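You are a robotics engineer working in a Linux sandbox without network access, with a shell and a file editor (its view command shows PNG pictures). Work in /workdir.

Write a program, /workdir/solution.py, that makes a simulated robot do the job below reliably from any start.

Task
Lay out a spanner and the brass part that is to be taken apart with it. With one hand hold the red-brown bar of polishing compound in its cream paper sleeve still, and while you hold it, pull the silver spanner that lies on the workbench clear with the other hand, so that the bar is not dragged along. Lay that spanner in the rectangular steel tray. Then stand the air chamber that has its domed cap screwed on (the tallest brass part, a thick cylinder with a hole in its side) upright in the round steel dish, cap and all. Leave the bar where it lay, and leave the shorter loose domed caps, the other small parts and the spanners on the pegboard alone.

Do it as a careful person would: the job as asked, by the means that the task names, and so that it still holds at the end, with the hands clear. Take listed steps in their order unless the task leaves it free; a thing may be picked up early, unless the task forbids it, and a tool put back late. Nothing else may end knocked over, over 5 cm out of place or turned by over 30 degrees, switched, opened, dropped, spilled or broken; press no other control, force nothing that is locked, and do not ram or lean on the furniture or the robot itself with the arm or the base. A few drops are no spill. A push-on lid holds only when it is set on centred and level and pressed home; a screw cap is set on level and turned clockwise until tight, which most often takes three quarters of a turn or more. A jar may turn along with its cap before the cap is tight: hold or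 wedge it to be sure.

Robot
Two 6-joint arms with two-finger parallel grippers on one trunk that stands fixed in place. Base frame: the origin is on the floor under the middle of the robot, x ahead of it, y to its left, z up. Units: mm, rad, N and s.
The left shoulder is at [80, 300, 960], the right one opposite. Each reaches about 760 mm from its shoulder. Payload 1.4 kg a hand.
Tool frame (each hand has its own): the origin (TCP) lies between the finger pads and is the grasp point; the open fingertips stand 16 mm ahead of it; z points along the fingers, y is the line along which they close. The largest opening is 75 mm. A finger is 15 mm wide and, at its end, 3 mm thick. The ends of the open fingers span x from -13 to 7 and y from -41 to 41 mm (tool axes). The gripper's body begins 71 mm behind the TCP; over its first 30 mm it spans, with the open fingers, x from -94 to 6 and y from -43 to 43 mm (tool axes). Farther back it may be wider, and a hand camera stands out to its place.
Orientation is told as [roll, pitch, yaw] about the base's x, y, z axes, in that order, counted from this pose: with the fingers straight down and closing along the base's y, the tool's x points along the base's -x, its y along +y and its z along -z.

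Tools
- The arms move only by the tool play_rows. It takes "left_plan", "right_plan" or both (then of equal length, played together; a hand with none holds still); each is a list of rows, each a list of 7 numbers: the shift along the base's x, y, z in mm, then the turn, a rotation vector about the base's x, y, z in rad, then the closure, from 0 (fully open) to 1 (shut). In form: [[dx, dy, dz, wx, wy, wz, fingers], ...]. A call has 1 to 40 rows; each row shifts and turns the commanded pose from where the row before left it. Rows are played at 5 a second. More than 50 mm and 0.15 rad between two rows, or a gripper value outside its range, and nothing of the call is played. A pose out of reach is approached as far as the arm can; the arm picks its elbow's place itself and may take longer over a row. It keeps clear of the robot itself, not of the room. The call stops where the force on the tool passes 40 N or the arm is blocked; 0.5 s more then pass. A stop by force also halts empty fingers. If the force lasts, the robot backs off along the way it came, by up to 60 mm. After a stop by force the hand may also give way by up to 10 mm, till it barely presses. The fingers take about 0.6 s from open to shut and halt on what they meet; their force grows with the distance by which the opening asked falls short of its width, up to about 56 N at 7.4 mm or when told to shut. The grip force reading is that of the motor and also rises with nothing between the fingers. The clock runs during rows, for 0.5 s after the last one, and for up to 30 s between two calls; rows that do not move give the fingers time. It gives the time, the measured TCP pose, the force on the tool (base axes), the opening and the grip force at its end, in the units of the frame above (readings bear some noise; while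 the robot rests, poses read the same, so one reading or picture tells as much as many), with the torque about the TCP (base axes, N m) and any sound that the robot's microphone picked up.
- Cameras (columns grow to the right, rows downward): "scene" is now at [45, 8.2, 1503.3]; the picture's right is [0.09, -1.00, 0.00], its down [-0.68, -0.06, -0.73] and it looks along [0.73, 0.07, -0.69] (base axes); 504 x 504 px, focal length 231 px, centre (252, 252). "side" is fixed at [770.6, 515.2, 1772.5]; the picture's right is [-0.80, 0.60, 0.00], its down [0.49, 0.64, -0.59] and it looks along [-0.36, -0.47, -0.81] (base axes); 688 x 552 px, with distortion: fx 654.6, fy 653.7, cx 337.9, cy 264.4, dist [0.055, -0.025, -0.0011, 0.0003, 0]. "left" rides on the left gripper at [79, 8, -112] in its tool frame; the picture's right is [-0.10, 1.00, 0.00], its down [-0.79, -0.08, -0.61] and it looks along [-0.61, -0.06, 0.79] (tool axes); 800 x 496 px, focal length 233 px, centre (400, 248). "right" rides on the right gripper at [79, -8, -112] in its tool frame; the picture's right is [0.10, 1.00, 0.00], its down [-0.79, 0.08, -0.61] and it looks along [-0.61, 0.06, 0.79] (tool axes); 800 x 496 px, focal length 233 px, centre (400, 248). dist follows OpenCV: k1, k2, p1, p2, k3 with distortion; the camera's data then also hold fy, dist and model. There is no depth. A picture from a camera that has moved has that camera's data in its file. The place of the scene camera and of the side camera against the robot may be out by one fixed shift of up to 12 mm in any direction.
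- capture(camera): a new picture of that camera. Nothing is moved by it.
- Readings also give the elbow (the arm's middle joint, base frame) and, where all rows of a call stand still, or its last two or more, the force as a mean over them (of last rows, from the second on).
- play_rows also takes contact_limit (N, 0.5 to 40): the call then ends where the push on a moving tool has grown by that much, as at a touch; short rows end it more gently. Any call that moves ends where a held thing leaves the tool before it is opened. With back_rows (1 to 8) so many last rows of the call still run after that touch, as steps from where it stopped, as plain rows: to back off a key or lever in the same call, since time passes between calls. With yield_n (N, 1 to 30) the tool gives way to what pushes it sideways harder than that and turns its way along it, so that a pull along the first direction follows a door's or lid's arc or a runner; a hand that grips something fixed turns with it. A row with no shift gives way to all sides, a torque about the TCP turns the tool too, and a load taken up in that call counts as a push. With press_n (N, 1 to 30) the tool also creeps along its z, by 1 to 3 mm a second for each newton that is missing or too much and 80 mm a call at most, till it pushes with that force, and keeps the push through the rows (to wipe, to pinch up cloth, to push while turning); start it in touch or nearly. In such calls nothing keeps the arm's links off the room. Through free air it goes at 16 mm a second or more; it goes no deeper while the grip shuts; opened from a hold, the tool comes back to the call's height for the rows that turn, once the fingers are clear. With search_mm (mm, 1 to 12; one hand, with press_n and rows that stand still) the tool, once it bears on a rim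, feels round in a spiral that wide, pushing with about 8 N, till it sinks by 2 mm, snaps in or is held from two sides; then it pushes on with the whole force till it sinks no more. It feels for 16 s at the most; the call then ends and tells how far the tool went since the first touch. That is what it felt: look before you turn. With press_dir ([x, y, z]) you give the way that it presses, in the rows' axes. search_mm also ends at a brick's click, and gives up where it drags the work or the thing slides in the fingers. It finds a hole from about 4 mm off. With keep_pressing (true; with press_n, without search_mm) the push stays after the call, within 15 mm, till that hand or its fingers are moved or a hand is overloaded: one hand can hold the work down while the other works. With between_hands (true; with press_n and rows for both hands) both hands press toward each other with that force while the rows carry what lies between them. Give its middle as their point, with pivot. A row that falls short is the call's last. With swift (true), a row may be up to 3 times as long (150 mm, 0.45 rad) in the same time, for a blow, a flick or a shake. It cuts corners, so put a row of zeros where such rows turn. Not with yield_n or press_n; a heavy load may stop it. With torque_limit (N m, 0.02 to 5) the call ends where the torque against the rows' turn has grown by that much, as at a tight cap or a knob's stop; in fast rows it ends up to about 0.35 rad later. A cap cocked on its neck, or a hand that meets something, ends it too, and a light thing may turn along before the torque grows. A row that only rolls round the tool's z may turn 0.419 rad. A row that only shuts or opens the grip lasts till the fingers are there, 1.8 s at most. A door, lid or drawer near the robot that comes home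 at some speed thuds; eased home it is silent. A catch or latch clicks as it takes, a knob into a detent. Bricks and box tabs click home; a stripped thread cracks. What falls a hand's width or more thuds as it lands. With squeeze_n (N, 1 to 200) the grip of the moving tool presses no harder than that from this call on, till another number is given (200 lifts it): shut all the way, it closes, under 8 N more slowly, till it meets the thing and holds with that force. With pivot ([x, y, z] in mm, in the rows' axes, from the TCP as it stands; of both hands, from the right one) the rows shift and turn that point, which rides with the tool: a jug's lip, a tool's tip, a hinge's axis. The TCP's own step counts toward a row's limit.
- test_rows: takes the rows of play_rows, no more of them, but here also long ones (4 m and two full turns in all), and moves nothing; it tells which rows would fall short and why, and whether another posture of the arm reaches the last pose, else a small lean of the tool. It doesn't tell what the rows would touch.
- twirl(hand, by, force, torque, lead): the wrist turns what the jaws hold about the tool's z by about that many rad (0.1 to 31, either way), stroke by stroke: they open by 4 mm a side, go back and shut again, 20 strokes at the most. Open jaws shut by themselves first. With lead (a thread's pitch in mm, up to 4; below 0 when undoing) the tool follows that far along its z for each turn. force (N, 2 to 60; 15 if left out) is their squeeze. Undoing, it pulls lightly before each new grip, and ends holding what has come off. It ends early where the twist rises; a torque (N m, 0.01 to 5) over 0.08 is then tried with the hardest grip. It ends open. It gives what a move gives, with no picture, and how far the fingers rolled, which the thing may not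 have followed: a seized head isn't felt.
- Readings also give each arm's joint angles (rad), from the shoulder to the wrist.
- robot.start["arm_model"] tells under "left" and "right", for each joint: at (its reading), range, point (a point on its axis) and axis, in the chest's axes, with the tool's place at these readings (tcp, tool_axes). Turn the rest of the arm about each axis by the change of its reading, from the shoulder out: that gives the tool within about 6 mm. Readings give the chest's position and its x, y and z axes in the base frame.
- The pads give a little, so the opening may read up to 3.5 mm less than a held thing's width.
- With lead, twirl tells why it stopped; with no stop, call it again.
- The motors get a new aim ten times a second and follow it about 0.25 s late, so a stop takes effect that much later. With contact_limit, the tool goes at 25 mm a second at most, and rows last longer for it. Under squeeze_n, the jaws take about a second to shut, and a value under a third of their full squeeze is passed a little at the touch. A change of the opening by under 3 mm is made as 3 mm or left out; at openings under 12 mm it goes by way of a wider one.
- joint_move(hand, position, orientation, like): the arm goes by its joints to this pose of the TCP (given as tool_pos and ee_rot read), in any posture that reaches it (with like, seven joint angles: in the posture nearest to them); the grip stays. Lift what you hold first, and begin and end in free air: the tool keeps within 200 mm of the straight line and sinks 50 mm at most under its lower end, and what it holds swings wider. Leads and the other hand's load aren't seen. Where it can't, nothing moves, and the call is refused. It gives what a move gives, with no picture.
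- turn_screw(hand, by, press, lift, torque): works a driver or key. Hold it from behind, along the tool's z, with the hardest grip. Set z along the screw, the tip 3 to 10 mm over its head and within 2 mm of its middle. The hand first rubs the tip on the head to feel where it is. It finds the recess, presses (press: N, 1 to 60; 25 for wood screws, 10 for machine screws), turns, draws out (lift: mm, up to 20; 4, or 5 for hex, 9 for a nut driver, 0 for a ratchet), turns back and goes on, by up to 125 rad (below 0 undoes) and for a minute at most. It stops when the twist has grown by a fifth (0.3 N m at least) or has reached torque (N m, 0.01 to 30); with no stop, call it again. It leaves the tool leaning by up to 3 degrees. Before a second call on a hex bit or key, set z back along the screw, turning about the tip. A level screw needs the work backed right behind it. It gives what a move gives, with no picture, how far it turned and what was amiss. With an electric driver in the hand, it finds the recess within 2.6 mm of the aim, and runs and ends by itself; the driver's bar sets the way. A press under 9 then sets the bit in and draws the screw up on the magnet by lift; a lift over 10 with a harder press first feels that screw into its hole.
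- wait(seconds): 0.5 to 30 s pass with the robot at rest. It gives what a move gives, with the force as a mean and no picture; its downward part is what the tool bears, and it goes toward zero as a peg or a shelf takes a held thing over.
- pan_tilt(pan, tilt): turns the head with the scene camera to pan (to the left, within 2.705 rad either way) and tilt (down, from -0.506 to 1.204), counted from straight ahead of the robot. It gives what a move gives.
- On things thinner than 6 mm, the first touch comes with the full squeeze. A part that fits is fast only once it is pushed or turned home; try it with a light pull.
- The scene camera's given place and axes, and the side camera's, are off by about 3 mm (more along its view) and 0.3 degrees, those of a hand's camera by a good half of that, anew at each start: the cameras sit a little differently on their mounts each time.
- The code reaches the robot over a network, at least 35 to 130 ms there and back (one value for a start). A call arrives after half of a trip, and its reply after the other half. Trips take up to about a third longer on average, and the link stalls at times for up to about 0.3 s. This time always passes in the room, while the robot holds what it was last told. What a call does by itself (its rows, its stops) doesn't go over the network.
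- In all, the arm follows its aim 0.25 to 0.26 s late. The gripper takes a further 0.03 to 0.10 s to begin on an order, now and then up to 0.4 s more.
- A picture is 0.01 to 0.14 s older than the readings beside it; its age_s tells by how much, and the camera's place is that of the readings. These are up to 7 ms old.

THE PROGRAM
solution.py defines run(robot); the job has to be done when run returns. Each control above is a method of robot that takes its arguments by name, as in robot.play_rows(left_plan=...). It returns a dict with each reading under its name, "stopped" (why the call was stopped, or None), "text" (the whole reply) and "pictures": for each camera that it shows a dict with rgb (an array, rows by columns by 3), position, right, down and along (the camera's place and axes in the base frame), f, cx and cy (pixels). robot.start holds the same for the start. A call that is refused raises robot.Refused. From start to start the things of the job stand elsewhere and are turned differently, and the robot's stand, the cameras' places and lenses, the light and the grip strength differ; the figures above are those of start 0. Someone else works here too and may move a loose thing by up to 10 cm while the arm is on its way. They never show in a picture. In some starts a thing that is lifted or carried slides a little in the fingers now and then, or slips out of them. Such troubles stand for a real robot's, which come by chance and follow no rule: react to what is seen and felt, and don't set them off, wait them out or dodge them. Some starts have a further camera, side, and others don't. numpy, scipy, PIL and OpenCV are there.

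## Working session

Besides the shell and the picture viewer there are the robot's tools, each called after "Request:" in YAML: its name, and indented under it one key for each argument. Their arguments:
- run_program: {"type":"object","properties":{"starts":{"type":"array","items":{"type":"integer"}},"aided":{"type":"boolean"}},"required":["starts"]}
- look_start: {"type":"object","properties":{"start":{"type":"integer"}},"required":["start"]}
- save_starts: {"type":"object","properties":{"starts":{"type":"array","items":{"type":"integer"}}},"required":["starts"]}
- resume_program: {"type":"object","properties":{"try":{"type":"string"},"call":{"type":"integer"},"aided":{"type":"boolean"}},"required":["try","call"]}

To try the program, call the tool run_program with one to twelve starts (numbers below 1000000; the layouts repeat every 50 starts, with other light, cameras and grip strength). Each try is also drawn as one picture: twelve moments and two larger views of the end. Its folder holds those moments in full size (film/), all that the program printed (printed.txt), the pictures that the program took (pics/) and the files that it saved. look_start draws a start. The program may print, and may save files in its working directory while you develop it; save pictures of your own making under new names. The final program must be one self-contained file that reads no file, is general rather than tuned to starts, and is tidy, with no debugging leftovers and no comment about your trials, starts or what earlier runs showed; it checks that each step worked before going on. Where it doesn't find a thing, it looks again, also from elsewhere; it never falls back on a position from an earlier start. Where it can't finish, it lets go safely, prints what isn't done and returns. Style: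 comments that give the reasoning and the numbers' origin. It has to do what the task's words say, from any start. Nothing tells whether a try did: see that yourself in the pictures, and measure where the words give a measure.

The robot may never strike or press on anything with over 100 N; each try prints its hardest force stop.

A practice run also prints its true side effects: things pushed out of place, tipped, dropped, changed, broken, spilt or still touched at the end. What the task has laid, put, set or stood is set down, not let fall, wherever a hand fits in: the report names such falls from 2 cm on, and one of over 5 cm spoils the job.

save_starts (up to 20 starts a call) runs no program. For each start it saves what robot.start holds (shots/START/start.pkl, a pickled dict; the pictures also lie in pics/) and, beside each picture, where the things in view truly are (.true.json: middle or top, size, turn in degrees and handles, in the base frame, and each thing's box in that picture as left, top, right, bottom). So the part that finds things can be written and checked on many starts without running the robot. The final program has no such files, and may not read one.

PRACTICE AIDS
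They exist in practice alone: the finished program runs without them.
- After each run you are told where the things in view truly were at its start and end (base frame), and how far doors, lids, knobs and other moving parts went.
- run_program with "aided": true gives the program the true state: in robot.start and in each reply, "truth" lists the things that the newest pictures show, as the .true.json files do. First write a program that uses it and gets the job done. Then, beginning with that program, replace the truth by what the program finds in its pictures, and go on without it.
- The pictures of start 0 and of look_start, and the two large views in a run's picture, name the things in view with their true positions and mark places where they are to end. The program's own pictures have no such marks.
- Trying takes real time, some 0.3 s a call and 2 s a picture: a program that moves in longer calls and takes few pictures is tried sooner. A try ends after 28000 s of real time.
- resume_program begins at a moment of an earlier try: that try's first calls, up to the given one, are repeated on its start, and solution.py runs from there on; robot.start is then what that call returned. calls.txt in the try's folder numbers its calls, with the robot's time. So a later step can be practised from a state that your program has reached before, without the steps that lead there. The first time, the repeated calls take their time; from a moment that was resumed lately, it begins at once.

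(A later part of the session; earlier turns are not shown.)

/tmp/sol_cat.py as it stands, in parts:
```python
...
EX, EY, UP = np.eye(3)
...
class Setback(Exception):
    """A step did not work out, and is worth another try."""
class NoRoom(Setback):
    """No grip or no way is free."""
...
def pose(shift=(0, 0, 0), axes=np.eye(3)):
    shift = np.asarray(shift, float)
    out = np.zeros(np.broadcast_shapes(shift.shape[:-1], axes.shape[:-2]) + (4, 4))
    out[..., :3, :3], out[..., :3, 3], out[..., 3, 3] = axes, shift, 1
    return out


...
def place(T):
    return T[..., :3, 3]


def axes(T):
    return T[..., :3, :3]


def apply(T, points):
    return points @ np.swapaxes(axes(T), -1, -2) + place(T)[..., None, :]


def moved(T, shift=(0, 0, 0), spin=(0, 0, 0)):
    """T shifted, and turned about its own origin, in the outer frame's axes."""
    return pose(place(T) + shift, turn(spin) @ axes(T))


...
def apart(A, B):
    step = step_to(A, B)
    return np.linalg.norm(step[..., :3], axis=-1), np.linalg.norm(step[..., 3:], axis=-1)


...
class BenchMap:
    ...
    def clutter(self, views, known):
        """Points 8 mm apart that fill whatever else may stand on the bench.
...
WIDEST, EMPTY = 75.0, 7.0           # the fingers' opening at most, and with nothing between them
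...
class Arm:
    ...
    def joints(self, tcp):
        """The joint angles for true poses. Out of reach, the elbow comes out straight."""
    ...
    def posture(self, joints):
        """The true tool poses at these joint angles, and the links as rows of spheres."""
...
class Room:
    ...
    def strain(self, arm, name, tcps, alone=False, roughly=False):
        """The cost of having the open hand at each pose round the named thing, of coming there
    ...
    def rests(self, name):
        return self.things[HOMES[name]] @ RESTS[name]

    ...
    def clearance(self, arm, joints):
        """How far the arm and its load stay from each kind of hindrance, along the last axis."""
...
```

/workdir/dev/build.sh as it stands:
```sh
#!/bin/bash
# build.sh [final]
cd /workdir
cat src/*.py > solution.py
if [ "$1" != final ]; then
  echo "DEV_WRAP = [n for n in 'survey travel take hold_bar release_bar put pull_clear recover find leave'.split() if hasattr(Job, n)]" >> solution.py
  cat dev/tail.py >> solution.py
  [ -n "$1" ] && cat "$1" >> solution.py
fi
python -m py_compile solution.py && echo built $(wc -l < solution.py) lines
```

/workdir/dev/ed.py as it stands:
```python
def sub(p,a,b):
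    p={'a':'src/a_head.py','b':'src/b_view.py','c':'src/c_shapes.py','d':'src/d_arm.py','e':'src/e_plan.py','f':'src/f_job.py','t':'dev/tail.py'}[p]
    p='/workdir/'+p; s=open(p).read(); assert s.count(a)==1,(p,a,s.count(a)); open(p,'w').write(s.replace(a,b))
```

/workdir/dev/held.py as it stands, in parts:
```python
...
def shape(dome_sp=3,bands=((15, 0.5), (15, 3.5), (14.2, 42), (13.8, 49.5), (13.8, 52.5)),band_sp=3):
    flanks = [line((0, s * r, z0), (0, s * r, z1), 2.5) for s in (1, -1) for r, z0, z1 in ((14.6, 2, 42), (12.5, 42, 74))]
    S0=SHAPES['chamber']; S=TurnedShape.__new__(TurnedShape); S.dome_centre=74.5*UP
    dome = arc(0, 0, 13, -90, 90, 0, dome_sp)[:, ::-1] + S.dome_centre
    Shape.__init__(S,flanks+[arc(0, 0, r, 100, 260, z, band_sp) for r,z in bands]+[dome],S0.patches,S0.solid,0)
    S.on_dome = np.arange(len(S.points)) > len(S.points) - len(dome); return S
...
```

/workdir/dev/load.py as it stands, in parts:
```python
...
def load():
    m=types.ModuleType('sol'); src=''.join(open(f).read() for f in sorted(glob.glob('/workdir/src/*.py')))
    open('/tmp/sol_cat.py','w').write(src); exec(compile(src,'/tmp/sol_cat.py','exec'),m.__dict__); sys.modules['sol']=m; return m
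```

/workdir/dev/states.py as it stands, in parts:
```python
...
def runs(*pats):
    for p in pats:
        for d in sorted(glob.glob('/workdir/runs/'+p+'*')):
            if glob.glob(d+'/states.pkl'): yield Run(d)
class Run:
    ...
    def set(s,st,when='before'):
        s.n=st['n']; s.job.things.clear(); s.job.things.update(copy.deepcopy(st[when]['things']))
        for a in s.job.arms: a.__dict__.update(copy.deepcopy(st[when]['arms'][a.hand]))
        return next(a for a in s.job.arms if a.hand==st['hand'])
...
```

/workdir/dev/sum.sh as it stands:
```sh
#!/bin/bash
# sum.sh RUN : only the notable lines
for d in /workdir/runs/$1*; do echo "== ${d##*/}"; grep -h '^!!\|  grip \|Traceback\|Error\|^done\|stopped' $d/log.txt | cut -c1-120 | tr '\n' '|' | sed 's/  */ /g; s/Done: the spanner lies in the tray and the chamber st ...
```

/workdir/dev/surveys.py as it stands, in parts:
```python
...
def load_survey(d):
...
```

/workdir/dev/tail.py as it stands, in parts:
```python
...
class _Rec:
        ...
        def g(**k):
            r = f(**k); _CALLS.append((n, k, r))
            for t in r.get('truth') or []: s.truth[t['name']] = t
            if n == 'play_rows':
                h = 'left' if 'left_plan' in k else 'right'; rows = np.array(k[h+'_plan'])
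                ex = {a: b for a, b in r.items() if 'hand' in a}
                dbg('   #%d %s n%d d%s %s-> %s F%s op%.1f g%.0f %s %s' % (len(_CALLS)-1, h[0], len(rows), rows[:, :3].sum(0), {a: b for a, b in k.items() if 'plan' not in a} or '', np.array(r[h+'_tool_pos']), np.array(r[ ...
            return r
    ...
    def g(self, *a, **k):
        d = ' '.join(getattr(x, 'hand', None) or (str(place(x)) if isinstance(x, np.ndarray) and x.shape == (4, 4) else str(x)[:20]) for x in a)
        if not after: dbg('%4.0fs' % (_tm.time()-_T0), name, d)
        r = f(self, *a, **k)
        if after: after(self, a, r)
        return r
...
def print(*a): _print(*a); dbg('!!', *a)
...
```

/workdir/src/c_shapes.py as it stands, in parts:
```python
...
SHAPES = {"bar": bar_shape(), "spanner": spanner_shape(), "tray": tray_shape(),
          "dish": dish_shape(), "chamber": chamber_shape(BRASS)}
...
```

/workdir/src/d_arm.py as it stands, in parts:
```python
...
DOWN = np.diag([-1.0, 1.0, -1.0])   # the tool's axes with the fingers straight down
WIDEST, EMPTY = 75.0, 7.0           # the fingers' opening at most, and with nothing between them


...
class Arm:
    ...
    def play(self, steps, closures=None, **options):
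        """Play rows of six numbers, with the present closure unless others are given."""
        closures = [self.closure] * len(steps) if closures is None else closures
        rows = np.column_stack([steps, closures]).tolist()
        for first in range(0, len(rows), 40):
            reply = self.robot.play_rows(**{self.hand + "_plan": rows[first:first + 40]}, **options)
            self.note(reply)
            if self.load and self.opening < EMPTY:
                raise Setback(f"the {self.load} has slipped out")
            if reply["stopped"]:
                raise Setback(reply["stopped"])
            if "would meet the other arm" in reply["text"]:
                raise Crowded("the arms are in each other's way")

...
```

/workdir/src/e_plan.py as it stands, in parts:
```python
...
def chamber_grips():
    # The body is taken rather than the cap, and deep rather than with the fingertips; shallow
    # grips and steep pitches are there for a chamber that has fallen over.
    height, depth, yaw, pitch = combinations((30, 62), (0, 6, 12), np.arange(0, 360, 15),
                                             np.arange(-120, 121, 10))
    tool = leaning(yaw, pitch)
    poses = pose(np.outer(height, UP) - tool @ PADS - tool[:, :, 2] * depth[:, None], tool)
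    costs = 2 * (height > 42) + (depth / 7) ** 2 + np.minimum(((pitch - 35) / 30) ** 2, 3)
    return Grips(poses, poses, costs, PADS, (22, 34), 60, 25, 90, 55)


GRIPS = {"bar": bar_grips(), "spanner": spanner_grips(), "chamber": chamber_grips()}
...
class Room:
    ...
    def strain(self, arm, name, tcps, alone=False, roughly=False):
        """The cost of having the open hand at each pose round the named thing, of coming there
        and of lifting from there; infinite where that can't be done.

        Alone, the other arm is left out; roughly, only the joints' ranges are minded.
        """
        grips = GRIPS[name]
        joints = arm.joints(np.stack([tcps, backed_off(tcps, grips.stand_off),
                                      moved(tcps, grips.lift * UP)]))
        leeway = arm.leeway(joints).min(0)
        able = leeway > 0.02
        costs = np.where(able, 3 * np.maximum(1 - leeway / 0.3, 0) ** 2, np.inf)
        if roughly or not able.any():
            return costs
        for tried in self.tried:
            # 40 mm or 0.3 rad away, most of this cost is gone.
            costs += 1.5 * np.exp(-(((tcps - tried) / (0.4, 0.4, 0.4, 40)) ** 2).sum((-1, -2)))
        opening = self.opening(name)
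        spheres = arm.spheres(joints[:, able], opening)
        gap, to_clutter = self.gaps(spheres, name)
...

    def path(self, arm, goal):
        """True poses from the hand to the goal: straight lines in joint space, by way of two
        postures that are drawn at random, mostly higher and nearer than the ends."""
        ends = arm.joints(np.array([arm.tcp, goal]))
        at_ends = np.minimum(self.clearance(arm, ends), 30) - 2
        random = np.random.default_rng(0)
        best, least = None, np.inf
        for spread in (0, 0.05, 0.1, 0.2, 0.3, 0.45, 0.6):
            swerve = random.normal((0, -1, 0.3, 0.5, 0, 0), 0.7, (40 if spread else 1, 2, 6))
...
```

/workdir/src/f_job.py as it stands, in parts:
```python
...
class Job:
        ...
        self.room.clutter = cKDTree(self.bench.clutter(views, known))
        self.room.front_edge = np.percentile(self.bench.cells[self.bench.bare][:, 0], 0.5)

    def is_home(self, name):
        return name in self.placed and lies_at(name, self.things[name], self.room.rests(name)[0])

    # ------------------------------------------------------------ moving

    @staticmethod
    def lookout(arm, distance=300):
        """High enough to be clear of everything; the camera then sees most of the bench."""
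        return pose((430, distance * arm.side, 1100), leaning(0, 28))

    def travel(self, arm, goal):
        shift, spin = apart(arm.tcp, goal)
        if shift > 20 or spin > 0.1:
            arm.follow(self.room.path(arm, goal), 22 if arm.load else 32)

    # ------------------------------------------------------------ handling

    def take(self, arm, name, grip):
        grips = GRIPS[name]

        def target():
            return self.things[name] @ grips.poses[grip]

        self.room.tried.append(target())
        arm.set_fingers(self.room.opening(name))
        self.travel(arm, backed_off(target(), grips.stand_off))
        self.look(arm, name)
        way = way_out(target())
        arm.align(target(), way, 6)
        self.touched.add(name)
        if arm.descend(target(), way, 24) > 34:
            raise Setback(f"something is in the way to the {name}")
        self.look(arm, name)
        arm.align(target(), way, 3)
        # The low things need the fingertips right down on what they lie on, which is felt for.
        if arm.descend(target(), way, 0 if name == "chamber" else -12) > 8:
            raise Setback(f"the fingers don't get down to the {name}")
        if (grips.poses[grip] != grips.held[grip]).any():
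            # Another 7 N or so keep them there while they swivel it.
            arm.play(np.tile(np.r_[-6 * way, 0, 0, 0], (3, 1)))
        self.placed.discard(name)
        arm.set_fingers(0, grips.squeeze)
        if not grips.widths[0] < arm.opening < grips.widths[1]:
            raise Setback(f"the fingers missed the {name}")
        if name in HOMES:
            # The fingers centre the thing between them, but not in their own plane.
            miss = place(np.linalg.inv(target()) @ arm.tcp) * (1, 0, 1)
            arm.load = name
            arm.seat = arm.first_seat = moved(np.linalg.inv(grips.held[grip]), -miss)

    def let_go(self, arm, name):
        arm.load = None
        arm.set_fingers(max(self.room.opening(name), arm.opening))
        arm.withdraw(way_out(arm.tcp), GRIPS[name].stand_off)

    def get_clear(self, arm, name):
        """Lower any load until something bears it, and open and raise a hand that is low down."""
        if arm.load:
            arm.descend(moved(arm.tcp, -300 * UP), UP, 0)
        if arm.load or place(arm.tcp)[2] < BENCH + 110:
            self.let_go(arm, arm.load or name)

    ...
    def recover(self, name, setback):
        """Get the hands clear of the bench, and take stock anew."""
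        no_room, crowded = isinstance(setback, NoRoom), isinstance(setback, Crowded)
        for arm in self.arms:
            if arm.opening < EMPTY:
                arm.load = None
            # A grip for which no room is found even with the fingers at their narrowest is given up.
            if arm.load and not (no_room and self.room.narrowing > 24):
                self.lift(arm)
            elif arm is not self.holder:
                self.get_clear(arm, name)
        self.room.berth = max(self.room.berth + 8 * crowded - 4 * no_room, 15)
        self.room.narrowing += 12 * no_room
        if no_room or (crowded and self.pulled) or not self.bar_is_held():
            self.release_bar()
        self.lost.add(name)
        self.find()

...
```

```bash
cd /workdir/dev && ./sum.sh 020; awk '/take left chamber/{f=1} f' ../runs/020_start22/log.txt | head -40 | cut -c1-200; echo; awk '/take left chamber/{f=1} f' ../runs/020_start109/log.txt | grep -v "found [bstd]" | head -75 | cut -c1-200
```

```text
== 020_start109
 grip u48 z30 yaw180 tilt24 pitch-20| grip u19 z17 yaw180 tilt0 pitch40| #42 r n12 d[ 0. -120. 0.] -> [ 496.9 -239.4 912.1] F[-1. 0.6 0.6] op0.0 g44 stopped in row 6 (right hand): t|!! Trying again: the spanner has slipped out.| grip u4 z17 yaw180 tilt0 pitch16| grip u5 z28 yaw-0 tilt0 pitch30| #111 l n12 d[-72.8 243.9 22.8] -> [536.6 211.3 962.3] F[-4.2 0.7 -1.2] op9.5 g0 stopped in row 6 (left hand): the h|!! Trying again: stopped in row 6 (left hand): the held thing left the tool; the commanded pose is now the measured one.| 294s recover chamber stopped in row 6 (le|!! Trying again: the chamber has slipped out.| grip u5 z69 yaw180 tilt0 pitch-50| grip u7 z27 yaw-0 tilt0 pitch40|!! OK.|done 563s 514MB gaps {}|
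== 020_start19
 grip u24 z17 yaw180 tilt0 pitch20| grip u4 z17 yaw180 tilt0 pitch32| grip u3 z28 yaw-60 tilt0 pitch30|!! OK.|done 264s 352MB gaps {}|
== 020_start20
 grip u24 z21 yaw-0 tilt-6 pitch20| grip u4 z17 yaw-0 tilt0 pitch32|!! Trying again: the spanner has not come to rest.|!! Trying again: no way is free for the right hand.| grip u5 z27 yaw-45 tilt0 pitch40|!! OK.|done 363s 361MB gaps {}|
== 020_start21
 grip u0 z17 yaw180 tilt0 pitch10| grip u4 z17 yaw180 tilt0 pitch16| grip u4 z28 yaw30 tilt0 pitch30|!! OK.|done 289s 536MB gaps {}|
== 020_start22
 grip u24 z17 yaw-0 tilt0 pitch30| grip u4 z16 yaw-172 tilt0 pitch48| grip u6 z27 yaw-30 tilt0 pitch40| #93 l n13 d[-54.2 158.9 23.2] -> [ 577.8 167.6 1016.7] F[ 0.3 0.4 -0.1] op0.0 g35 stopped in row 4 (left hand): th|!! Trying again: the chamber has slipped out.|!! Trying again: there is no grip that would bring the chamber to the dish.|!! Trying again: there is no grip that would bring the chamber to the dish.|!! Trying again: there is no grip that would bring the chamber to the dish.|!! Trying again: there is no grip that would bring the chamber to the dish.|!! Trying again: there is no grip that would bring the chamber to the dish.|!! Trying again: there is no grip that would bring the chamber to the dish.|!! Trying again: there is no grip that would bring the chamber to the dish.|!! Trying again: there is no grip that would bring the chamber to the dish.|!! Trying again: there is no grip that would bring the chamber to the dish.|!! Trying again: there is no grip that would bring the chamber to the dish.|!! Trying again: there is no grip that would bring the chamber to the dish.|!! Not done, as there is no grip that would bring the chamber to the dish: the chamber is not in the dish.|done 614s 416MB gaps {}|
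== 020_start53
 grip u0 z26 yaw180 tilt-18 pitch10| grip u-11 z17 yaw180 tilt0 pitch16| grip u6 z27 yaw30 tilt0 pitch40|!! OK.|done 266s 343MB gaps {}|
 217s take left chamber 566
  grip u6 z27 yaw-30 tilt0 pitch40
   #77 l n4 d[0. 0. 0.] {'squeeze_n': 200}-> [ 432.   301.1 1098.4] F[ 0.4 -1.1 -2.4] op61.9 g0  
 220s travel left [572.4 153.3 992. ]
   #78 l n8 d[ 141.5 -144.9 -112.6] -> [568.9 159.9 993.9] F[-1.6  0.6  0.5] op61.9 g0  
  view #79 l m0.75 [-0.9 -3.1  4.4] [ 1.1 -0.9 -0.1]
  look chamber [601.9 135.9 880. ] y0 t0 edge 0.52 col 0.59 free 1.00 true [600. 140. 901.] y-90 t0
   #80 l n4 d[  8.2  -6.1 -17.6] -> [579.5 153.7 977.4] F[-5.7  1.3 -1.8] op61.9 g0  
   #81 l n4 d[  3.5  -3.2 -19.6] -> [583.1 150.2 959.5] F[-0.9  0.8  1.5] op61.9 g0  
   #82 l n4 d[  5.3  -2.9 -19.1] -> [590.5 147.5 943.9] F[0.2 0.  2. ] op61.9 g0  
   #83 l n3 d[  2.6  -2.9 -18.3] -> [592.1 144.4 923.6] F[-3.   1.7  1.9] op61.9 g0  
  descended to +22.4 (until 24), off line 1.6
  view #84 l m0.59 [-0.6 -2.3  3. ] [ 1.1 -1.1 -0.2]
  look chamber [602.1 136.9 880. ] y0 t0 edge 0.53 col 0.33 free 1.00 true [600. 140. 901.] y-90 t0
   #85 l n3 d[ 4.9 -1.9 -9.3] -> [593.6 141.9 910.5] F[-4.9  1.7 -0.7] op61.9 g0  
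   #86 l n2 d[ 5.6 -0.7 -3.4] -> [599.3 141.3 908.4] F[-5.9  0.9 -1.2] op61.9 g0  
   #87 l n2 d[ 0.8 -0.6 -4. ] -> [600.6 140.7 903.7] F[-4.8  1.7 -0.8] op61.9 g0  
  descended to -0.8 (until 0), off line 0.3
   #88 l n14 d[0. 0. 0.] {'squeeze_n': 25}-> [603.5 139.4 903.7] F[-4.1  0.2 -0.1] op29.9 g23  
  gripped 29.9
   #89 l n6 d[ 0.   0.  55.2] -> [599.6 140.2 948.3] F[-5.9  2.3 -4.2] op29.9 g22  
   #90 l n2 d[ 3.9 -0.8 10.6] -> [602.8 139.8 952.5] F[-7.1  1.5 -4. ] op29.9 g23  
   #91 l n2 d[ 0.7 -0.4  6.4] -> [603.2 140.2 954.3] F[-1.  -0.2 -2.9] op29.9 g23  
 243s put left
  view #92 l m0.73 [-1.2 -4.1  2.4] [ 1.1 -0.9 -0.3] load chamber [601.3 137.6 930.8] y-25 t1 sc 0.48 slip [-0.1  0.9 -1.1] 0 true [600. 141. 951.] y-90 t1
 246s travel left [547.8 295.  979.9]
   #93 l n13 d[-54.2 158.9  23.2] -> [ 577.8  167.6 1016.7] F[ 0.3  0.4 -0.1] op0.0 g35 stopped in row 4 (left hand): the held thing left the tool; the commanded pose is now the measured one {'stopped
!! Trying again: the chamber has slipped out.
 252s recover chamber the chamber has slip
 252s release_bar 
 252s find 
 252s travel left [ 430.  300. 1100.]
   #94 l n7 d[-146.6  136.5   80.9] -> [ 436.6  304.1 1096.5] F[-1.5 -0.4 -2.1] op0.0 g35  
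 254s travel right [ 430. -300. 1100.]
  view #96 l m0.84 [-0.9 -2.4  6.4] [ 0.8 -1.2 -0.6]
  view #97 r m0.83 [-3.1 -7.2  6.6] [-0.5 -4.2  2.9]
  found bar [452.3 103.2 880. ] y-94 t0 edge 0.69 score 0.68 true [452. 106. 893.] y-94 t0
  found tray [ 471.7 -409.2  880. ] y8 t0 edge 0.55 score 0.52 true [ 476. -404.  891.] y-173 t0
  found dish [547.1 294.6 880. ] y0 t0 edge 0.53 score 0.44 true [543. 296. 901.] y-145 t0
  found chamber [628.6 145.6 895. ] y-14 t90 edge 0.29 score 0.15 true [653. 142. 898.] y-99 t81

 261s take left chamber 15
  grip u5 z28 yaw-0 tilt0 pitch30
   #95 l n4 d[0. 0. 0.] {'squeeze_n': 200}-> [ 437.5  294.8 1104.2] F[ 4.2 -0.9  3.5] op59.1 g0  
 267s travel left [520.5  94.6 994.9]
   #96 l n9 d[  93.2 -206.7 -114.4] -> [525.3  90.6 993.8] F[ 3.5 -2.2  2.5] op59.1 g0  
  view #97 l m0.85 [-10.4   7.4   2.7] [0.8 0.9 1. ]
  look chamber [547.3  95.  880. ] y0 t0 edge 0.44 col 0.77 free 1.00 true [550.  90. 901.] y-90 t0
   #98 l n4 d[ 10.  -3. -18.] -> [536.5  85.8 979.3] F[-0.8 -0.6  1.4] op59.1 g0  
   #99 l n4 d[  3.2   1.8 -19.9] -> [538.6  85.6 958.9] F[-1.  -0.6  0.9] op59.1 g0  
   #100 l n4 d[  6.3   2.  -19. ] -> [545.1  87.8 941. ] F[ 3.6 -3.8  3.6] op59.1 g0  
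   #101 l n3 d[  2.9  -0.2 -12.6] -> [548.3  86.7 928.9] F[0.3 0.2 1.8] op59.1 g0  
  descended to +24.4 (until 24), off line 1.0
  view #102 l m0.78 [-9.6  5.   3. ] [0.9 0.4 1.1]
  look chamber [546.8  94.5 880. ] y0 t0 edge 0.61 col 0.39 free 1.00 true [550.  90. 901.] y-90 t0
   #103 l n2 d[-1.3  2.2 -0.4] -> [547.8  88.7 927. ] F[-0.3 -1.2  2.5] op59.1 g0  
   #104 l n3 d[  2.2   0.8 -11.1] -> [548.7  90.7 913.8] F[-6.2  2.1 -1. ] op59.1 g0  
   #105 l n2 d[ 3.  -1.2 -4.4] -> [552.6  89.9 912.2] F[-0.6 -0.8  1. ] op59.1 g0  
   #106 l n2 d[-0.2 -0.4 -5.2] -> [552.7  89.9 907.1] F[-0.7 -1.2  1.3] op59.1 g0  
   #107 l n2 d[ 0.2 -0.4 -2.1] -> [551.9  90.  901.3] F[-5.7  2.  -0.1] op59.1 g0  
  descended to -3.3 (until 0), off line 2.0
   #108 l n13 d[0. 0. 0.] {'squeeze_n': 25}-> [552.7  90.3 900.8] F[-5.4  2.5 -0.5] op29.7 g24  
  gripped 29.7
   #109 l n6 d[ 0.   0.  55.1] -> [550.   90.9 952.1] F[ 1.3 -0.6 -1.7] op29.7 g24  
 288s put left
  view #110 l m0.82 [-8.7  6.2  2.9] [0.9 0.5 1.1] load chamber [544.8  95.4 931.1] y-28 t1 sc 0.44 slip [-0.4 -1.9  0.1] -1 true [548.  90. 952.] y-90 t1
 290s travel left [468.5 341.  977.8]
   #111 l n12 d[-72.8 243.9  22.8] -> [536.6 211.3 962.3] F[-4.2  0.7 -1.2] op9.5 g0 stopped in row 6 (left hand): the held thing left the tool; the commanded pose is now the measured one {'stopped in
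!! Trying again: stopped in row 6 (left hand): the held thing left the tool; the commanded pose is now the measured one.
 294s recover chamber stopped in row 6 (le
 294s release_bar 
 294s find 
 294s travel right [ 430. -300. 1100.]
  view #113 l m0.78 [-9.2  4.6  4.8] [0.7 0.3 1.1] load chamber [531.  215.7 943.2] y24 t2 sc -0.06 slip [-0.4 -1.9  0.1] -1 true [497. 159. 895.] y-93 t90
  view #114 r m0.77 [-3.4  1.   4.1] [-0.  -0.2 -2. ]
  MISSING dish [472.1 343.4 880. ] y0 t0 edge 0.34 score 0.16 true [477. 336. 901.] y11 t0
 301s put left
  view #115 l m0.78 [-9.3  3.9  4.7] [0.7 0.3 1. ] load chamber [530.9 215.1 943.1] y23 t2 sc -0.06 slip [-0.4 -1.9  0.1] -1 true [497. 159. 895.] y-93 t90
 305s travel left [470.7 347.5 977.8]
   #116 l n13 d[-56.6 132.3  10.7] -> [480.3 342.3 970.2] F[4.9 0.6 1. ] op0.0 g44  
!! Trying again: the chamber has slipped out.
 310s recover chamber the chamber has slip
   #117 l n14 d[0. 0. 0.] {'squeeze_n': 200}-> [479.7 342.3 969.9] F[-1.6 -1.2 -1.4] op59.9 g0  
   #118 l n9 d[-15.3  16.6  87.1] -> [ 464.7  359.6 1061.6] F[-2.4 -1.1 -2.2] op59.9 g0  
 316s release_bar 
 316s find 
 316s travel left [ 430.  300. 1100.]
   #119 l n7 d[-25.4 -63.5  33.7] -> [ 439.7  298.6 1092.5] F[4.9 1.2 4.1] op59.9 g0  
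 318s travel right [ 430. -300. 1100.]
  view #121 l m0.82 [-10.2   8.8   5.1] [0.6 0.4 1.4]
  view #122 r m0.79 [-3.6  1.   3.9] [-0.  -0.3 -2. ]
  found chamber [518.2 163.2 895. ] y176 t90 edge 0.36 score 0.29 true [497. 159. 895.] y-93 t90
 357s take left chamber 2707
  grip u5 z69 yaw180 tilt0 pitch-50
   #123 l n4 d[0. 0. 0.] {'squeeze_n': 200}-> [ 439.7  298.5 1092.5] F[3.9 1.  3.8] op59.9 g0  
 369s travel left [418.7 169.4 981.6]
   #124 l n6 d[ -10.9 -137.9 -116. ] -> [429.2 158.7 976.2] F[ 5.7 -1.5  1.4] op59.9 g0  
  view #125 l m0.61 [-10.    9.2   1.7] [0.6 0.1 1.3]
  look chamber [514.5 162.1 895. ] y177 t90 edge 0.48 col 0.88 free 1.00 true [497. 159. 895.] y-93 t90
   #126 l n4 d[  4.3  -0.9 -19.7] -> [432.3 157.9 963.8] F[-0.1  0.6  1.4] op59.9 g0  
   #127 l n4 d[  5.5  -0.3 -19.3] -> [438.2 156.7 944.2] F[ 0.8 -1.6  1.2] op59.9 g0  
   #128 l n4 d[  6.6   0.5 -18.9] -> [445.2 157.2 925. ] F[-1.1 -0.4  1.1] op59.9 g0  
   #129 l n2 d[ 2.3 -0.1 -7.1] -> [447.7 156.6 917.7] F[-0.7 -0.3  1.5] op59.9 g0  
  descended to +23.8 (until 24), off line 0.5
  view #130 l m0.31 [-10.    9.2   1.7] [0.6 0.1 1.3]
  look chamber [515.9 166.3 895. ] y178 t90 edge 0.47 col 0.74 free 1.00 true [497. 159. 895.] y-93 t90
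   #131 l n2 d[0.9 2.9 0.3] -> [449.  159.3 916.8] F[-1.2  0.2  0.4] op59.9 g0  
   #132 l n3 d[  4.2   0.7 -10.7] -> [453.5 161.4 908.4] F[2.1 0.1 1. ] op59.9 g0  
   #133 l n2 d[ 1.3 -1.5 -6.7] -> [455.2 159.6 901.2] F[ 2.2 -1.3  1.1] op59.9 g0  
   #134 l n2 d[ 1.5  0.2 -4.8] -> [456.9 159.8 897.1] F[0.3 0.1 2. ] op59.9 g0  
   #135 l n2 d[ 0.2 -0.  -1.8] -> [457.2 159.7 896.9] F[-2.   1.1  3.1] op59.9 g0  
  descended to +1.4 (until 0), off line 0.7
   #136 l n13 d[0. 0. 0.] {'squeeze_n': 25}-> [458.  159.9 896.6] F[-1.6 -0.2  2.7] op26.9 g21  
  gripped 26.9
   #137 l n6 d[ 0.   0.  55.1] -> [449.3 162.9 931.2] F[-0.8 -0.3 -4.2] op26.9 g21  
   #138 l n3 d[ 8.7 -3.  20.5] -> [457.6 159.4 950.9] F[ 1.   0.2 -2.8] op26.9 g21  
```

```bash
cd /workdir/dev && awk '/put right/{f=1} f' ../runs/020_start20/log.txt | grep -v "found [bdc]" | head -62 | cut -c1-215
```

```text
 116s put right
  view #47 r m0.68 [ -2.4 -12.2   6.6] [ 1.3 -1.9 -0.8] load spanner [ 583.8 -233.8  927.7] y53 t1 sc 0.48 slip [ 0.2  0.7 -0.4] 1 true [ 583. -221.  929.] y54 t1
 119s travel right [ 459.5 -383.3  950.6]
   #48 r n17 d[-123.9 -148.3    6.3] -> [ 461.8 -368.7  937.1] F[6.6 0.4 0.6] op12.6 g38  
  view #49 r m0.79 [  1.  -10.9   3.9] [ 2.7 -2.9 -0.4] load spanner [ 463.6 -379.9  924.1] y-47 t2 sc 0.56 slip [ 0.5 -0.  -0.2] 2 true [ 463. -369.  928.] y-47 t2
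  look tray [ 462.6 -381.9  880. ] y102 t0 edge 0.72 col 1.00 free 0.77 true [ 461. -370.  891.] y-78 t0
   #50 r n3 d[ -1.   -1.4 -10.1] -> [ 460.5 -372.   930.7] F[ 4.3 -0.5  1.2] op12.6 g37  
   #51 r n2 d[ 0.3  1.9 -3.7] -> [ 460.3 -369.9  928.8] F[ 0.5 -0.4  1. ] op12.6 g38  
   #52 r n2 d[ 0.5 -0.2 -1.8] -> [ 459.7 -369.8  925.1] F[-2.8 -0.7  0.5] op12.6 g37  
  descended to +28.1 (until 30), off line 1.2
  view #53 r m0.79 [  0.6 -12.3   3.2] [ 2.6 -3.2 -0.8] load spanner [ 461.4 -382.8  911.8] y-49 t0 sc 0.52 slip [ 0.3  0.3 -0.5] 1 true [ 461. -372.  916.] y-48 t0
  look tray [ 463.  -381.4  880. ] y102 t0 edge 0.71 col 1.00 free 0.79 true [ 461. -370.  891.] y-78 t0
   #54 r n2 d[1.3 1.1 0. ] -> [ 459.7 -368.8  924.6] F[-4.2  0.1 -1.8] op12.6 g37  
   #55 r n2 d[1.3 0.3 0. ] -> [ 461.4 -369.   924.7] F[-4.4  0.3 -1.8] op12.6 g37  
   #56 r n3 d[ -0.1   0.5 -13.7] -> [ 465.2 -368.4  916.6] F[0.6 0.5 1.7] op12.6 g37  
   #57 r n3 d[-3.9 -0.1 -9.7] -> [ 464.1 -368.5  907.5] F[-5.9 -0.4 -1. ] op12.6 g37  
   #58 r n2 d[-2.8  0.  -5.1] -> [ 463.6 -369.3  906.5] F[-0.7  0.7  1.2] op12.6 g37  
   #59 r n2 d[ 0.  0. -5.] -> [ 463.8 -369.2  906.3] F[0.2 1.1 5.2] op12.6 g37  
   #60 r n2 d[ 0.  0. -5.] -> [ 465.2 -370.1  905.3] F[1.5 1.  6.8] op12.6 g37  
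   #61 r n2 d[ 0.  0. -5.] -> [ 465.2 -370.4  905.2] F[-0.7  0.3  9.2] op12.6 g37  
  descended to +7.9 (until -15), off line 4.3
  view #62 r m0.79 [  0.5 -10.8   4.3] [ 2.5 -3.3 -0.6] load spanner [ 465.  -380.4  892.5] y-48 t3 sc 0.39 slip [ 2.8 -0.2 -1.5] -0 true [ 467. -371.  897.] y-47 t7
!! Trying again: the spanner has not come to rest.
 160s recover spanner the spanner has not 
   #63 r n5 d[ 0.   0.  36.1] -> [ 456.2 -368.4  917. ] F[-2.6  0.5 -1.5] op12.6 g37  
   #64 r n4 d[ 9.  -2.  24.3] -> [ 464.3 -369.4  934.1] F[-0.3  0.1 -3. ] op12.6 g38  
   #65 r n2 d[ 0.9 -1.   7.2] -> [ 465.2 -369.3  940.9] F[-0.3  0.  -3.6] op12.6 g37  
 170s find 
  view #68 r m0.81 [  0.6 -11.3   3.6] [ 2.7 -3.  -0.5] load spanner [ 466.9 -381.5  927.5] y-48 t4 sc 0.57 slip [ 0.4  0.  -0. ] -3 true [ 467. -370.  931.] y-47 t7
  found tray [ 460.9 -381.   880. ] y102 t0 edge 0.63 score 0.63 true [ 461. -370.  891.] y-78 t0
  MISSING dish [522.9 359.5 880. ] y0 t0 edge 0.07 score 0.02 true [521. 362. 901.] y0 t0
  MISSING chamber [602.9 134.5 880. ] y0 t0 edge 0.00 score 0.00 true [600. 140. 901.] y-90 t0
 177s put right
  view #69 r m0.81 [  0.6 -11.2   3.7] [ 2.7 -3.  -0.5] load spanner [ 467.3 -381.4  927.5] y-48 t5 sc 0.57 slip [0.3 0.2 0.2] -3 true [ 467. -370.  931.] y-47 t7
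 182s travel right [ 461.  -381.4  951.1]
!! Trying again: no way is free for the right hand.
 195s recover spanner no way is free for t
 195s release_bar 
   #70 l n6 d[0. 0. 0.] {'squeeze_n': 200}-> [471.6  53.2 902.8] F[ 2.4 -2.3  1.5] op50.5 g0  
   #71 l n7 d[-13.1  -4.2  63.5] -> [454.2  54.9 940.4] F[ 0.9  2.1 -2. ] op50.5 g0  
   #72 l n4 d[ 4.3 -5.9 25.9] -> [460.4  48.7 969.9] F[ 8.4 -5.9  3.9] op50.5 g0  
 214s travel left [ 430.  300. 1100.]
   #73 l n10 d[-30.4 257.9 130.4] -> [ 430.4  305.  1103. ] F[ 5.7 -1.4  3.9] op50.5 g0  
 217s find 
 217s travel left [ 430.  300. 1100.]
  view #75 l m0.80 [-3.3 -6.1 -1.4] [1.4 1.6 1.5]
  view #76 r m0.82 [  0.6 -11.2   3.6] [ 2.7 -3.  -0.4] load spanner [ 467.3 -381.3  927.7] y-47 t5 sc 0.58 slip [ 0.2  0.4 -0.1] -3 true [ 467. -370.  931.] y-47 t7
  found tray [ 461.2 -382.1  880. ] y102 t0 edge 0.41 score 0.41 true [ 461. -370.  891.] y-78 t0
 225s put right
  view #77 r m0.82 [  0.6 -11.2   3.6] [ 2.7 -3.  -0.5] load spanner [ 467.3 -381.4  927.4] y-48 t5 sc 0.57 slip [0.3 0.2 0.2] -3 true [ 467. -370.  931.] y-47 t7
 232s travel right [ 460.8 -382.   951.1]
  view #78 r m0.82 [  0.7 -11.1   3.5] [ 2.7 -3.  -0.5] load spanner [ 467.2 -381.3  927.5] y-48 t5 sc 0.58 slip [0.3 0.2 0. ] -3 true [ 467. -370.  931.] y-47 t7
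  look tray [ 462.5 -381.9  880. ] y102 t0 edge 0.72 col 1.00 free 0.75 true [ 461. -370.  891.] y-78 t0
   #79 r n2 d[-3.  -1.2  0. ] -> [ 463.9 -371.6  950.8] F[-4.5  0.3 -2. ] op12.6 g38  
   #80 r n4 d[ -2.4   0.9 -20. ] -> [ 462.5 -370.7  933.6] F[-0.5  0.7  0.3] op12.6 g37  
   #81 r n2 d[-1.  -0.  -6.1] -> [ 461.5 -371.1  928.4] F[0.7 0.8 1.9] op12.6 g37  
  descended to +30.9 (until 30), off line 0.4
  view #82 r m0.81 [  1.2 -10.9   3.3] [ 2.6 -3.  -0.6] load spanner [ 463.  -381.6  914.3] y-48 t0 sc 0.51 slip [0.7 0.6 0.3] -3 true [ 463. -370.  918.] y-48 t3
  look tray [ 462.6 -381.7  880. ] y102 t0 edge 0.74 col 1.00 free 0.77 true [ 461. -370.  891.] y-78 t0
   #83 r n3 d[ -0.5  -0.1 -15.1] -> [ 460.3 -371.5  913.8] F[0.8 0.4 1.4] op12.6 g37  
   #84 r n2 d[ 0.7  0.3 -7.8] -> [ 460.2 -370.9  902.2] F[2.6 0.5 0.3] op12.6 g38  
   #85 r n2 d[ 0.8 -0.3 -5. ] -> [ 461.5 -371.7  900.4] F[ 0.3 -0.1  1.2] op12.6 g37  
```

```bash
cd /workdir/dev && export OMP_NUM_THREADS=1 OPENBLAS_NUM_THREADS=1 && cat replay.py load.py; grep -n "travel right \[ 460.8" -A3 ../runs/020_start20/log.txt | cut -c1-150
```

```text
# replay.py RUN... : re-run each run's own solution against its recorded replies; dump the state before each hand view
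import sys,os,glob,pickle,copy,types,io,contextlib,numpy as np
def replay(d):
    full=open(d+'/solution.py').read(); src=full.split('DEV_WRAP =')[0]+'\ndbg=print\n'+('#'+full.split('# experiment',1)[1] if '# experiment' in full else '')
    m=types.ModuleType('m'); exec(src,m.__dict__)
    C=pickle.load(open(d+'/calls.pkl','rb')); st=dict(i=0); out=[]
    class R:
        start=C[0][2]
        class Refused(Exception): pass
        def __getattr__(s,n):
            def g(**k):
                st['i']+=1
                if st['i']>int(os.environ.get('UPTO',999)): raise KeyboardInterrupt
                c=C[st['i']]; assert c[0]==n,(st['i'],c[0],n); return c[2]
            return g
    hv=m.Job.hand_view; lk=m.Job.look
    def snap(job): return dict(things=copy.deepcopy(job.things),arms={a.hand:{k:copy.deepcopy(getattr(a,k)) for k in 'shift spin read opening load seat first_seat'.split()} for a in job.arms})
    def hv2(job,arm):
        s=dict(n=st['i']+1,hand=arm.hand,before=snap(job),name=st.pop('name',None)); v=hv(job,arm); s['after']=snap(job); out.append(s); st['job']=job; return v
    def lk2(job,arm,name): st['name']=name; return lk(job,arm,name)
    m.Job.hand_view=hv2; m.Job.look=lk2
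    with contextlib.redirect_stdout(io.StringIO()), contextlib.suppress(KeyboardInterrupt): m.run(R())
    pickle.dump(out,open(d+'/states.pkl','wb')); print(d,len(out),st['i'],len(C))
for a in sys.argv[1:]:
    for d in sorted(glob.glob('/workdir/runs/'+a+'*')):
        if not os.path.exists(d+'/states.pkl'): replay(d)
import glob, sys, types
def load():
    m=types.ModuleType('sol'); src=''.join(open(f).read() for f in sorted(glob.glob('/workdir/src/*.py')))
    open('/tmp/sol_cat.py','w').write(src); exec(compile(src,'/tmp/sol_cat.py','exec'),m.__dict__); sys.modules['sol']=m; return m
124: 232s travel right [ 460.8 -382.   951.1]
125-  view #78 r m0.82 [  0.7 -11.1   3.5] [ 2.7 -3.  -0.5] load spanner [ 467.2 -381.3  927.5] y-48 t5 sc 0.58 slip [0.3 0.2 0. ] -3 true [ 467. -370
126-  look tray [ 462.5 -381.9  880. ] y102 t0 edge 0.72 col 1.00 free 0.75 true [ 461. -370.  891.] y-78 t0
127-   #79 r n2 d[-3.  -1.2  0. ] -> [ 463.9 -371.6  950.8] F[-4.5  0.3 -2. ] op12.6 g38  
```

```bash
cd /workdir/dev && export OMP_NUM_THREADS=1 OPENBLAS_NUM_THREADS=1 && (UPTO=70 python replay.py 020_start20 & UPTO=93 python replay.py 020_start22; wait) && cat > t_path20.py <<'E'
from states import *
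R=next(runs('020_start20')); job=R.job; st={s['n']:s for s in R.S}; arm=R.set(st[69],'after'); job.room.front_edge=410
costs=job.room.strain(arm,'spanner',job.room.rests('spanner')@np.linalg.inv(arm.seat)); print(costs)
goal=moved(job.room.rests('spanner')[costs.argmin()]@np.linalg.inv(arm.seat),50*UP)
ends=arm.joints(np.array([arm.tcp,goal])); print(ends,apart(arm.tcp,goal)); print(job.room.clearance(arm,np.linspace(*ends,5)))
E
python t_path20.py
```

```text
/workdir/runs/020_start20 12 71 136
/workdir/runs/020_start22 16 94 128
[ inf 1.04  inf 0.03]
[[-0.06  0.3   1.67  0.76 -0.42  0.66]
 [-0.08  0.34  1.58  0.89 -0.38  0.67]] (np.float64(8.465703906136284), np.float64(0.08030883391621689))
[[ 21.11  22.86    inf 166.91  32.  ]
 [ 19.72  25.32    inf 167.77  32.  ]
 [ 18.24  28.04    inf 168.71  32.  ]
 [ 16.67  30.81    inf 169.74  32.  ]
 [ 15.02  32.74    inf 170.85  32.  ]]
```

```bash
cd /workdir/dev && export OMP_NUM_THREADS=1 OPENBLAS_NUM_THREADS=1 && cat >> t_path20.py <<'E'
goal=moved(job.room.rests('spanner')[1]@np.linalg.inv(arm.seat),50*UP)
ends=arm.joints(np.array([arm.tcp,goal])); print(ends,apart(arm.tcp,goal)); print(job.room.clearance(arm,np.linspace(*ends,9)))
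print(np.percentile(job.bench.cells[job.bench.bare][:, 0], 0.5))
E
python t_path20.py | tail -13
```

```text
 [ 15.02  32.74    inf 170.85  32.  ]]
[[-0.06  0.3   1.67  0.76 -0.42  0.66]
 [-0.26  0.56  1.23  1.38  0.46 -1.51]] (np.float64(8.218519905634967), np.float64(2.0869911271107937))
[[ 21.11  22.86    inf 166.91  32.  ]
 [  8.24  19.87    inf 196.35  32.  ]
 [ -1.44  11.29    inf 232.28  32.  ]
 [ -7.26   7.11    inf 244.27  28.24]
 [ -9.01   3.83    inf 250.35  25.81]
 [ -6.86   4.94    inf 245.14  26.82]
 [ -1.24  10.07    inf 242.53  31.97]
 [  7.32  19.37    inf 238.27  32.  ]
 [ 18.21  32.71    inf 223.5   32.  ]]
426.0
```

```bash
cd /workdir/dev && export OMP_NUM_THREADS=1 OPENBLAS_NUM_THREADS=1 && python - <<'E'
from ed import sub
s=open('/workdir/src/e_plan.py').read()
i=s.index('    def path(self, arm, goal):')
s=s[:i]+'''    @staticmethod
    def detours(arm, ends, spread, random):
        """Pairs of postures to go by, drawn at random, mostly higher and nearer than the ends."""
        swerve = random.normal((0, -1, 0.3, 0.5, 0, 0), 0.7, (60 if spread else 2, 2, 6))
        shares = random.uniform(0 if spread else 0.3, 0.35, swerve.shape[:2] + (1,))
        direct = ends + shares * (ends[::-1] - ends)
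        ways = direct + spread * swerve
        if arm.load:
            # Every other pair is brought down to the straight line, and keeps only its sidestep.
            tips, tcps = place(arm.posture(ends)[0]), arm.posture(ways)[0]
            sidestep = (place(tcps) - place(arm.posture(direct)[0])) * (1, 1, 0)
            level = pose(tips + shares * (tips[::-1] - tips) + sidestep, axes(tcps))
            ways[::2] = arm.joints(level[::2])
        return np.clip(ways, np.minimum(arm.LOWEST + 0.03, ends.min(0)),
                       np.maximum(arm.HIGHEST - 0.03, ends.max(0)))

    def path(self, arm, goal):
        """True poses from the hand to the goal, in three straight lines in joint space. A load is
        kept low, so that it doesn't fall far if it slips."""
        ends, tips = arm.joints(np.array([arm.tcp, goal])), place(np.array([arm.tcp, goal]))
        # The hand strays from its path by up to 20 mm, or by 12 at the slower pace with a load.
        wanted = 22 if arm.load else 30
        at_ends = np.minimum(self.clearance(arm, ends), wanted) - 2
        random = np.random.default_rng(0)
        best, least = None, np.inf
        for spread in (0, 0.05, 0.1, 0.2, 0.3, 0.45, 0.6):
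            for first, second in self.detours(arm, ends, spread, random):
                corners = np.array([ends[0], first, second, ends[1]])
                # 0.03 rad at a joint moves the hand by 20 mm at most.
                progress = np.r_[0, np.cumsum(abs(np.diff(corners, axis=0)).max(1) + 1e-6)]
                if 100 * progress[-1] > least:
                    continue
                along = interp1d(progress, corners, axis=0)
                joints = along(np.linspace(0, progress[-1], int(progress[-1] / 0.03) + 2))
                track, gaps = place(arm.posture(joints)[0]), self.clearance(arm, joints)
                # What is tight at an end may stay so nearby.
                asked = (at_ends + 0.15 * cdist(track, tips)[..., None]).min(1)
                flaws = 8 * max((np.minimum(asked, wanted) - gaps).max(), 0)
                flaws += 2 * max(track[:, 2].max() - tips[:, 2].max(), 0) * bool(arm.load)
                cost = 100 * progress[-1] + flaws
                if cost < least and (gaps > np.minimum(at_ends.min(0) - 2, 6)).all():
                    best, least = along(np.linspace(0, progress[-1], 600)), cost
                    good_enough = flaws < 16
            if best is not None and good_enough:
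                break
        if best is None:
            raise NoRoom(f"no way is free for the {arm.hand} hand")
        return arm.posture(best)[0]
'''
open('/workdir/src/e_plan.py','w').write(s)
sub('e','''        able = leeway > 0.02
''','''        able = (leeway > 0.02) & (tcps[..., 2, 2] < -0.25)
''')
sub('e','''roughly, only the joints' ranges are minded.
''','''roughly, it only matters that the joints reach the pose
        and that the fingers point below the level.
''')
sub('e','np.arange(-120, 121, 10))','np.arange(-140, 141, 10))')
sub('d','''            if self.load and self.opening < EMPTY:
                raise Setback(f"the {self.load} has slipped out")
''','''            if self.load and self.opening < GRIPS[self.load].widths[0] - 1:
                name, self.load = self.load, None
                raise Setback(f"the {name} has slipped out")
''')
sub('d','''WIDEST, EMPTY = 75.0, 7.0           # the fingers' opening at most, and with nothing between them
''','''WIDEST = 75.0                       # the fingers' opening
''')
sub('f','''            if arm.opening < EMPTY:
                arm.load = None
''','')
E
./build.sh final; cat > t_path.py <<'E'
from states import *
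def show(R,arm,goal):
    t=time.time(); P=R.job.room.path(arm,goal); g=R.job.room.clearance(arm,arm.joints(P[::20])); p=place(P)
    print(R.tag,'%.1fs'%(time.time()-t),'z',p[::75,2].round(),'x',p[::150,0].round(),'gaps',g.min(0).round(),'ends',g[[0,-1]].min(0).round())
R=next(runs('020_start20')); job=R.job; st={s['n']:s for s in R.S}; arm=R.set(st[69],'after'); job.room.front_edge=426
show(R,arm,moved(job.room.rests('spanner')[1]@np.linalg.inv(arm.seat),50*UP))
from surveys import load_survey
for R in runs('020_start22','016','017','018'):
    job=R.job; V=load_survey(R.d); th=R.S[2]['before']['things']; job.room.front_edge=np.percentile(job.bench.cells[job.bench.bare][:, 0], 0.5)
    job.room.clutter=cKDTree(job.bench.clutter(V,[apply(th[n],SHAPES[n].solid) for n in th])); seen=set()
    for s in R.S:
        arm=R.set(s,'after')
        if arm.load and arm.load not in seen:
            seen.add(arm.load); tc=job.room.rests(arm.load)@np.linalg.inv(arm.seat); c=job.room.strain(arm,arm.load,tc)
            if np.isfinite(c.min()): print(arm.load[:2],end=' '); show(R,arm,moved(tc[c.argmin()],(GRIPS[arm.load].lift+5)*UP))
E
python t_path.py
```

```text
built 1645 lines
020_start20 3.4s z [945. 945. 946. 946. 947. 948. 948. 948.] x [466. 470. 470. 470.] gaps [  2.  18.  inf 167.  32.] ends [  3.  23.  inf 167.  32.]
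sp 020_start22 0.0s z [936. 938. 939. 940. 940. 943. 943. 945.] x [646. 617. 582. 535.] gaps [ 29.  27.  21. 200.  32.] ends [ 29.  32.  73. 200.  32.]
ch 020_start22 0.0s z [957. 960. 964. 967. 970. 973. 976. 978.] x [602. 594. 582. 566.] gaps [ 92.  21.  66. 346.  32.] ends [ 92.  53.  66. 346.  32.]
sp 016_start52 0.1s z [937. 940. 943. 945. 947. 948. 949. 950.] x [451. 446. 439. 430.] gaps [ 16.  26.  inf 112.  32.] ends [ 16.  32.  inf 112.  32.]
ch 016_start52 0.0s z [954. 957. 960. 963. 966. 969. 971. 974.] x [544. 528. 513. 497.] gaps [ 84.  23.  71. 424.  32.] ends [ 84.  61.  71. 424.  32.]
sp 016_start59 8.3s z [938. 939. 940. 941. 942. 945. 945. 946.] x [454. 456. 456. 455.] gaps [ 35.  16.  inf 124.  30.] ends [ 35.  31.  inf 124.  32.]
ch 016_start59 0.0s z [957. 963. 968. 972. 975. 977. 979. 979.] x [550. 550. 538. 514.] gaps [ 79.  31.  76. 281.  32.] ends [ 79.  61.  78. 281.  32.]
sp 017_start109 9.6s z [941. 941. 943. 943. 944. 947. 947. 947.] x [492. 482. 471. 460.] gaps [ 37.  17.  62. 130.  30.] ends [ 37.  30.  96. 130.  32.]
sp 017_start56 0.1s z [937. 939. 941. 943. 945. 946. 948. 950.] x [527. 510. 493. 474.] gaps [  1.  22.  inf 191.  32.] ends [  1.  31.  inf 191.  32.]
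ch 017_start56 0.0s z [ 960.  971.  981.  990.  997. 1003. 1007. 1009.] x [603. 584. 557. 522.] gaps [ 24.  23.  74. 344.  24.] ends [ 24.  27.  74. 344.  24.]
ch 018_start51 0.0s z [957. 961. 964. 968. 971. 973. 975. 977.] x [546. 528. 504. 475.] gaps [ 39.  25.  78. 399.  32.] ends [ 39.  62.  78. 399.  32.]
```

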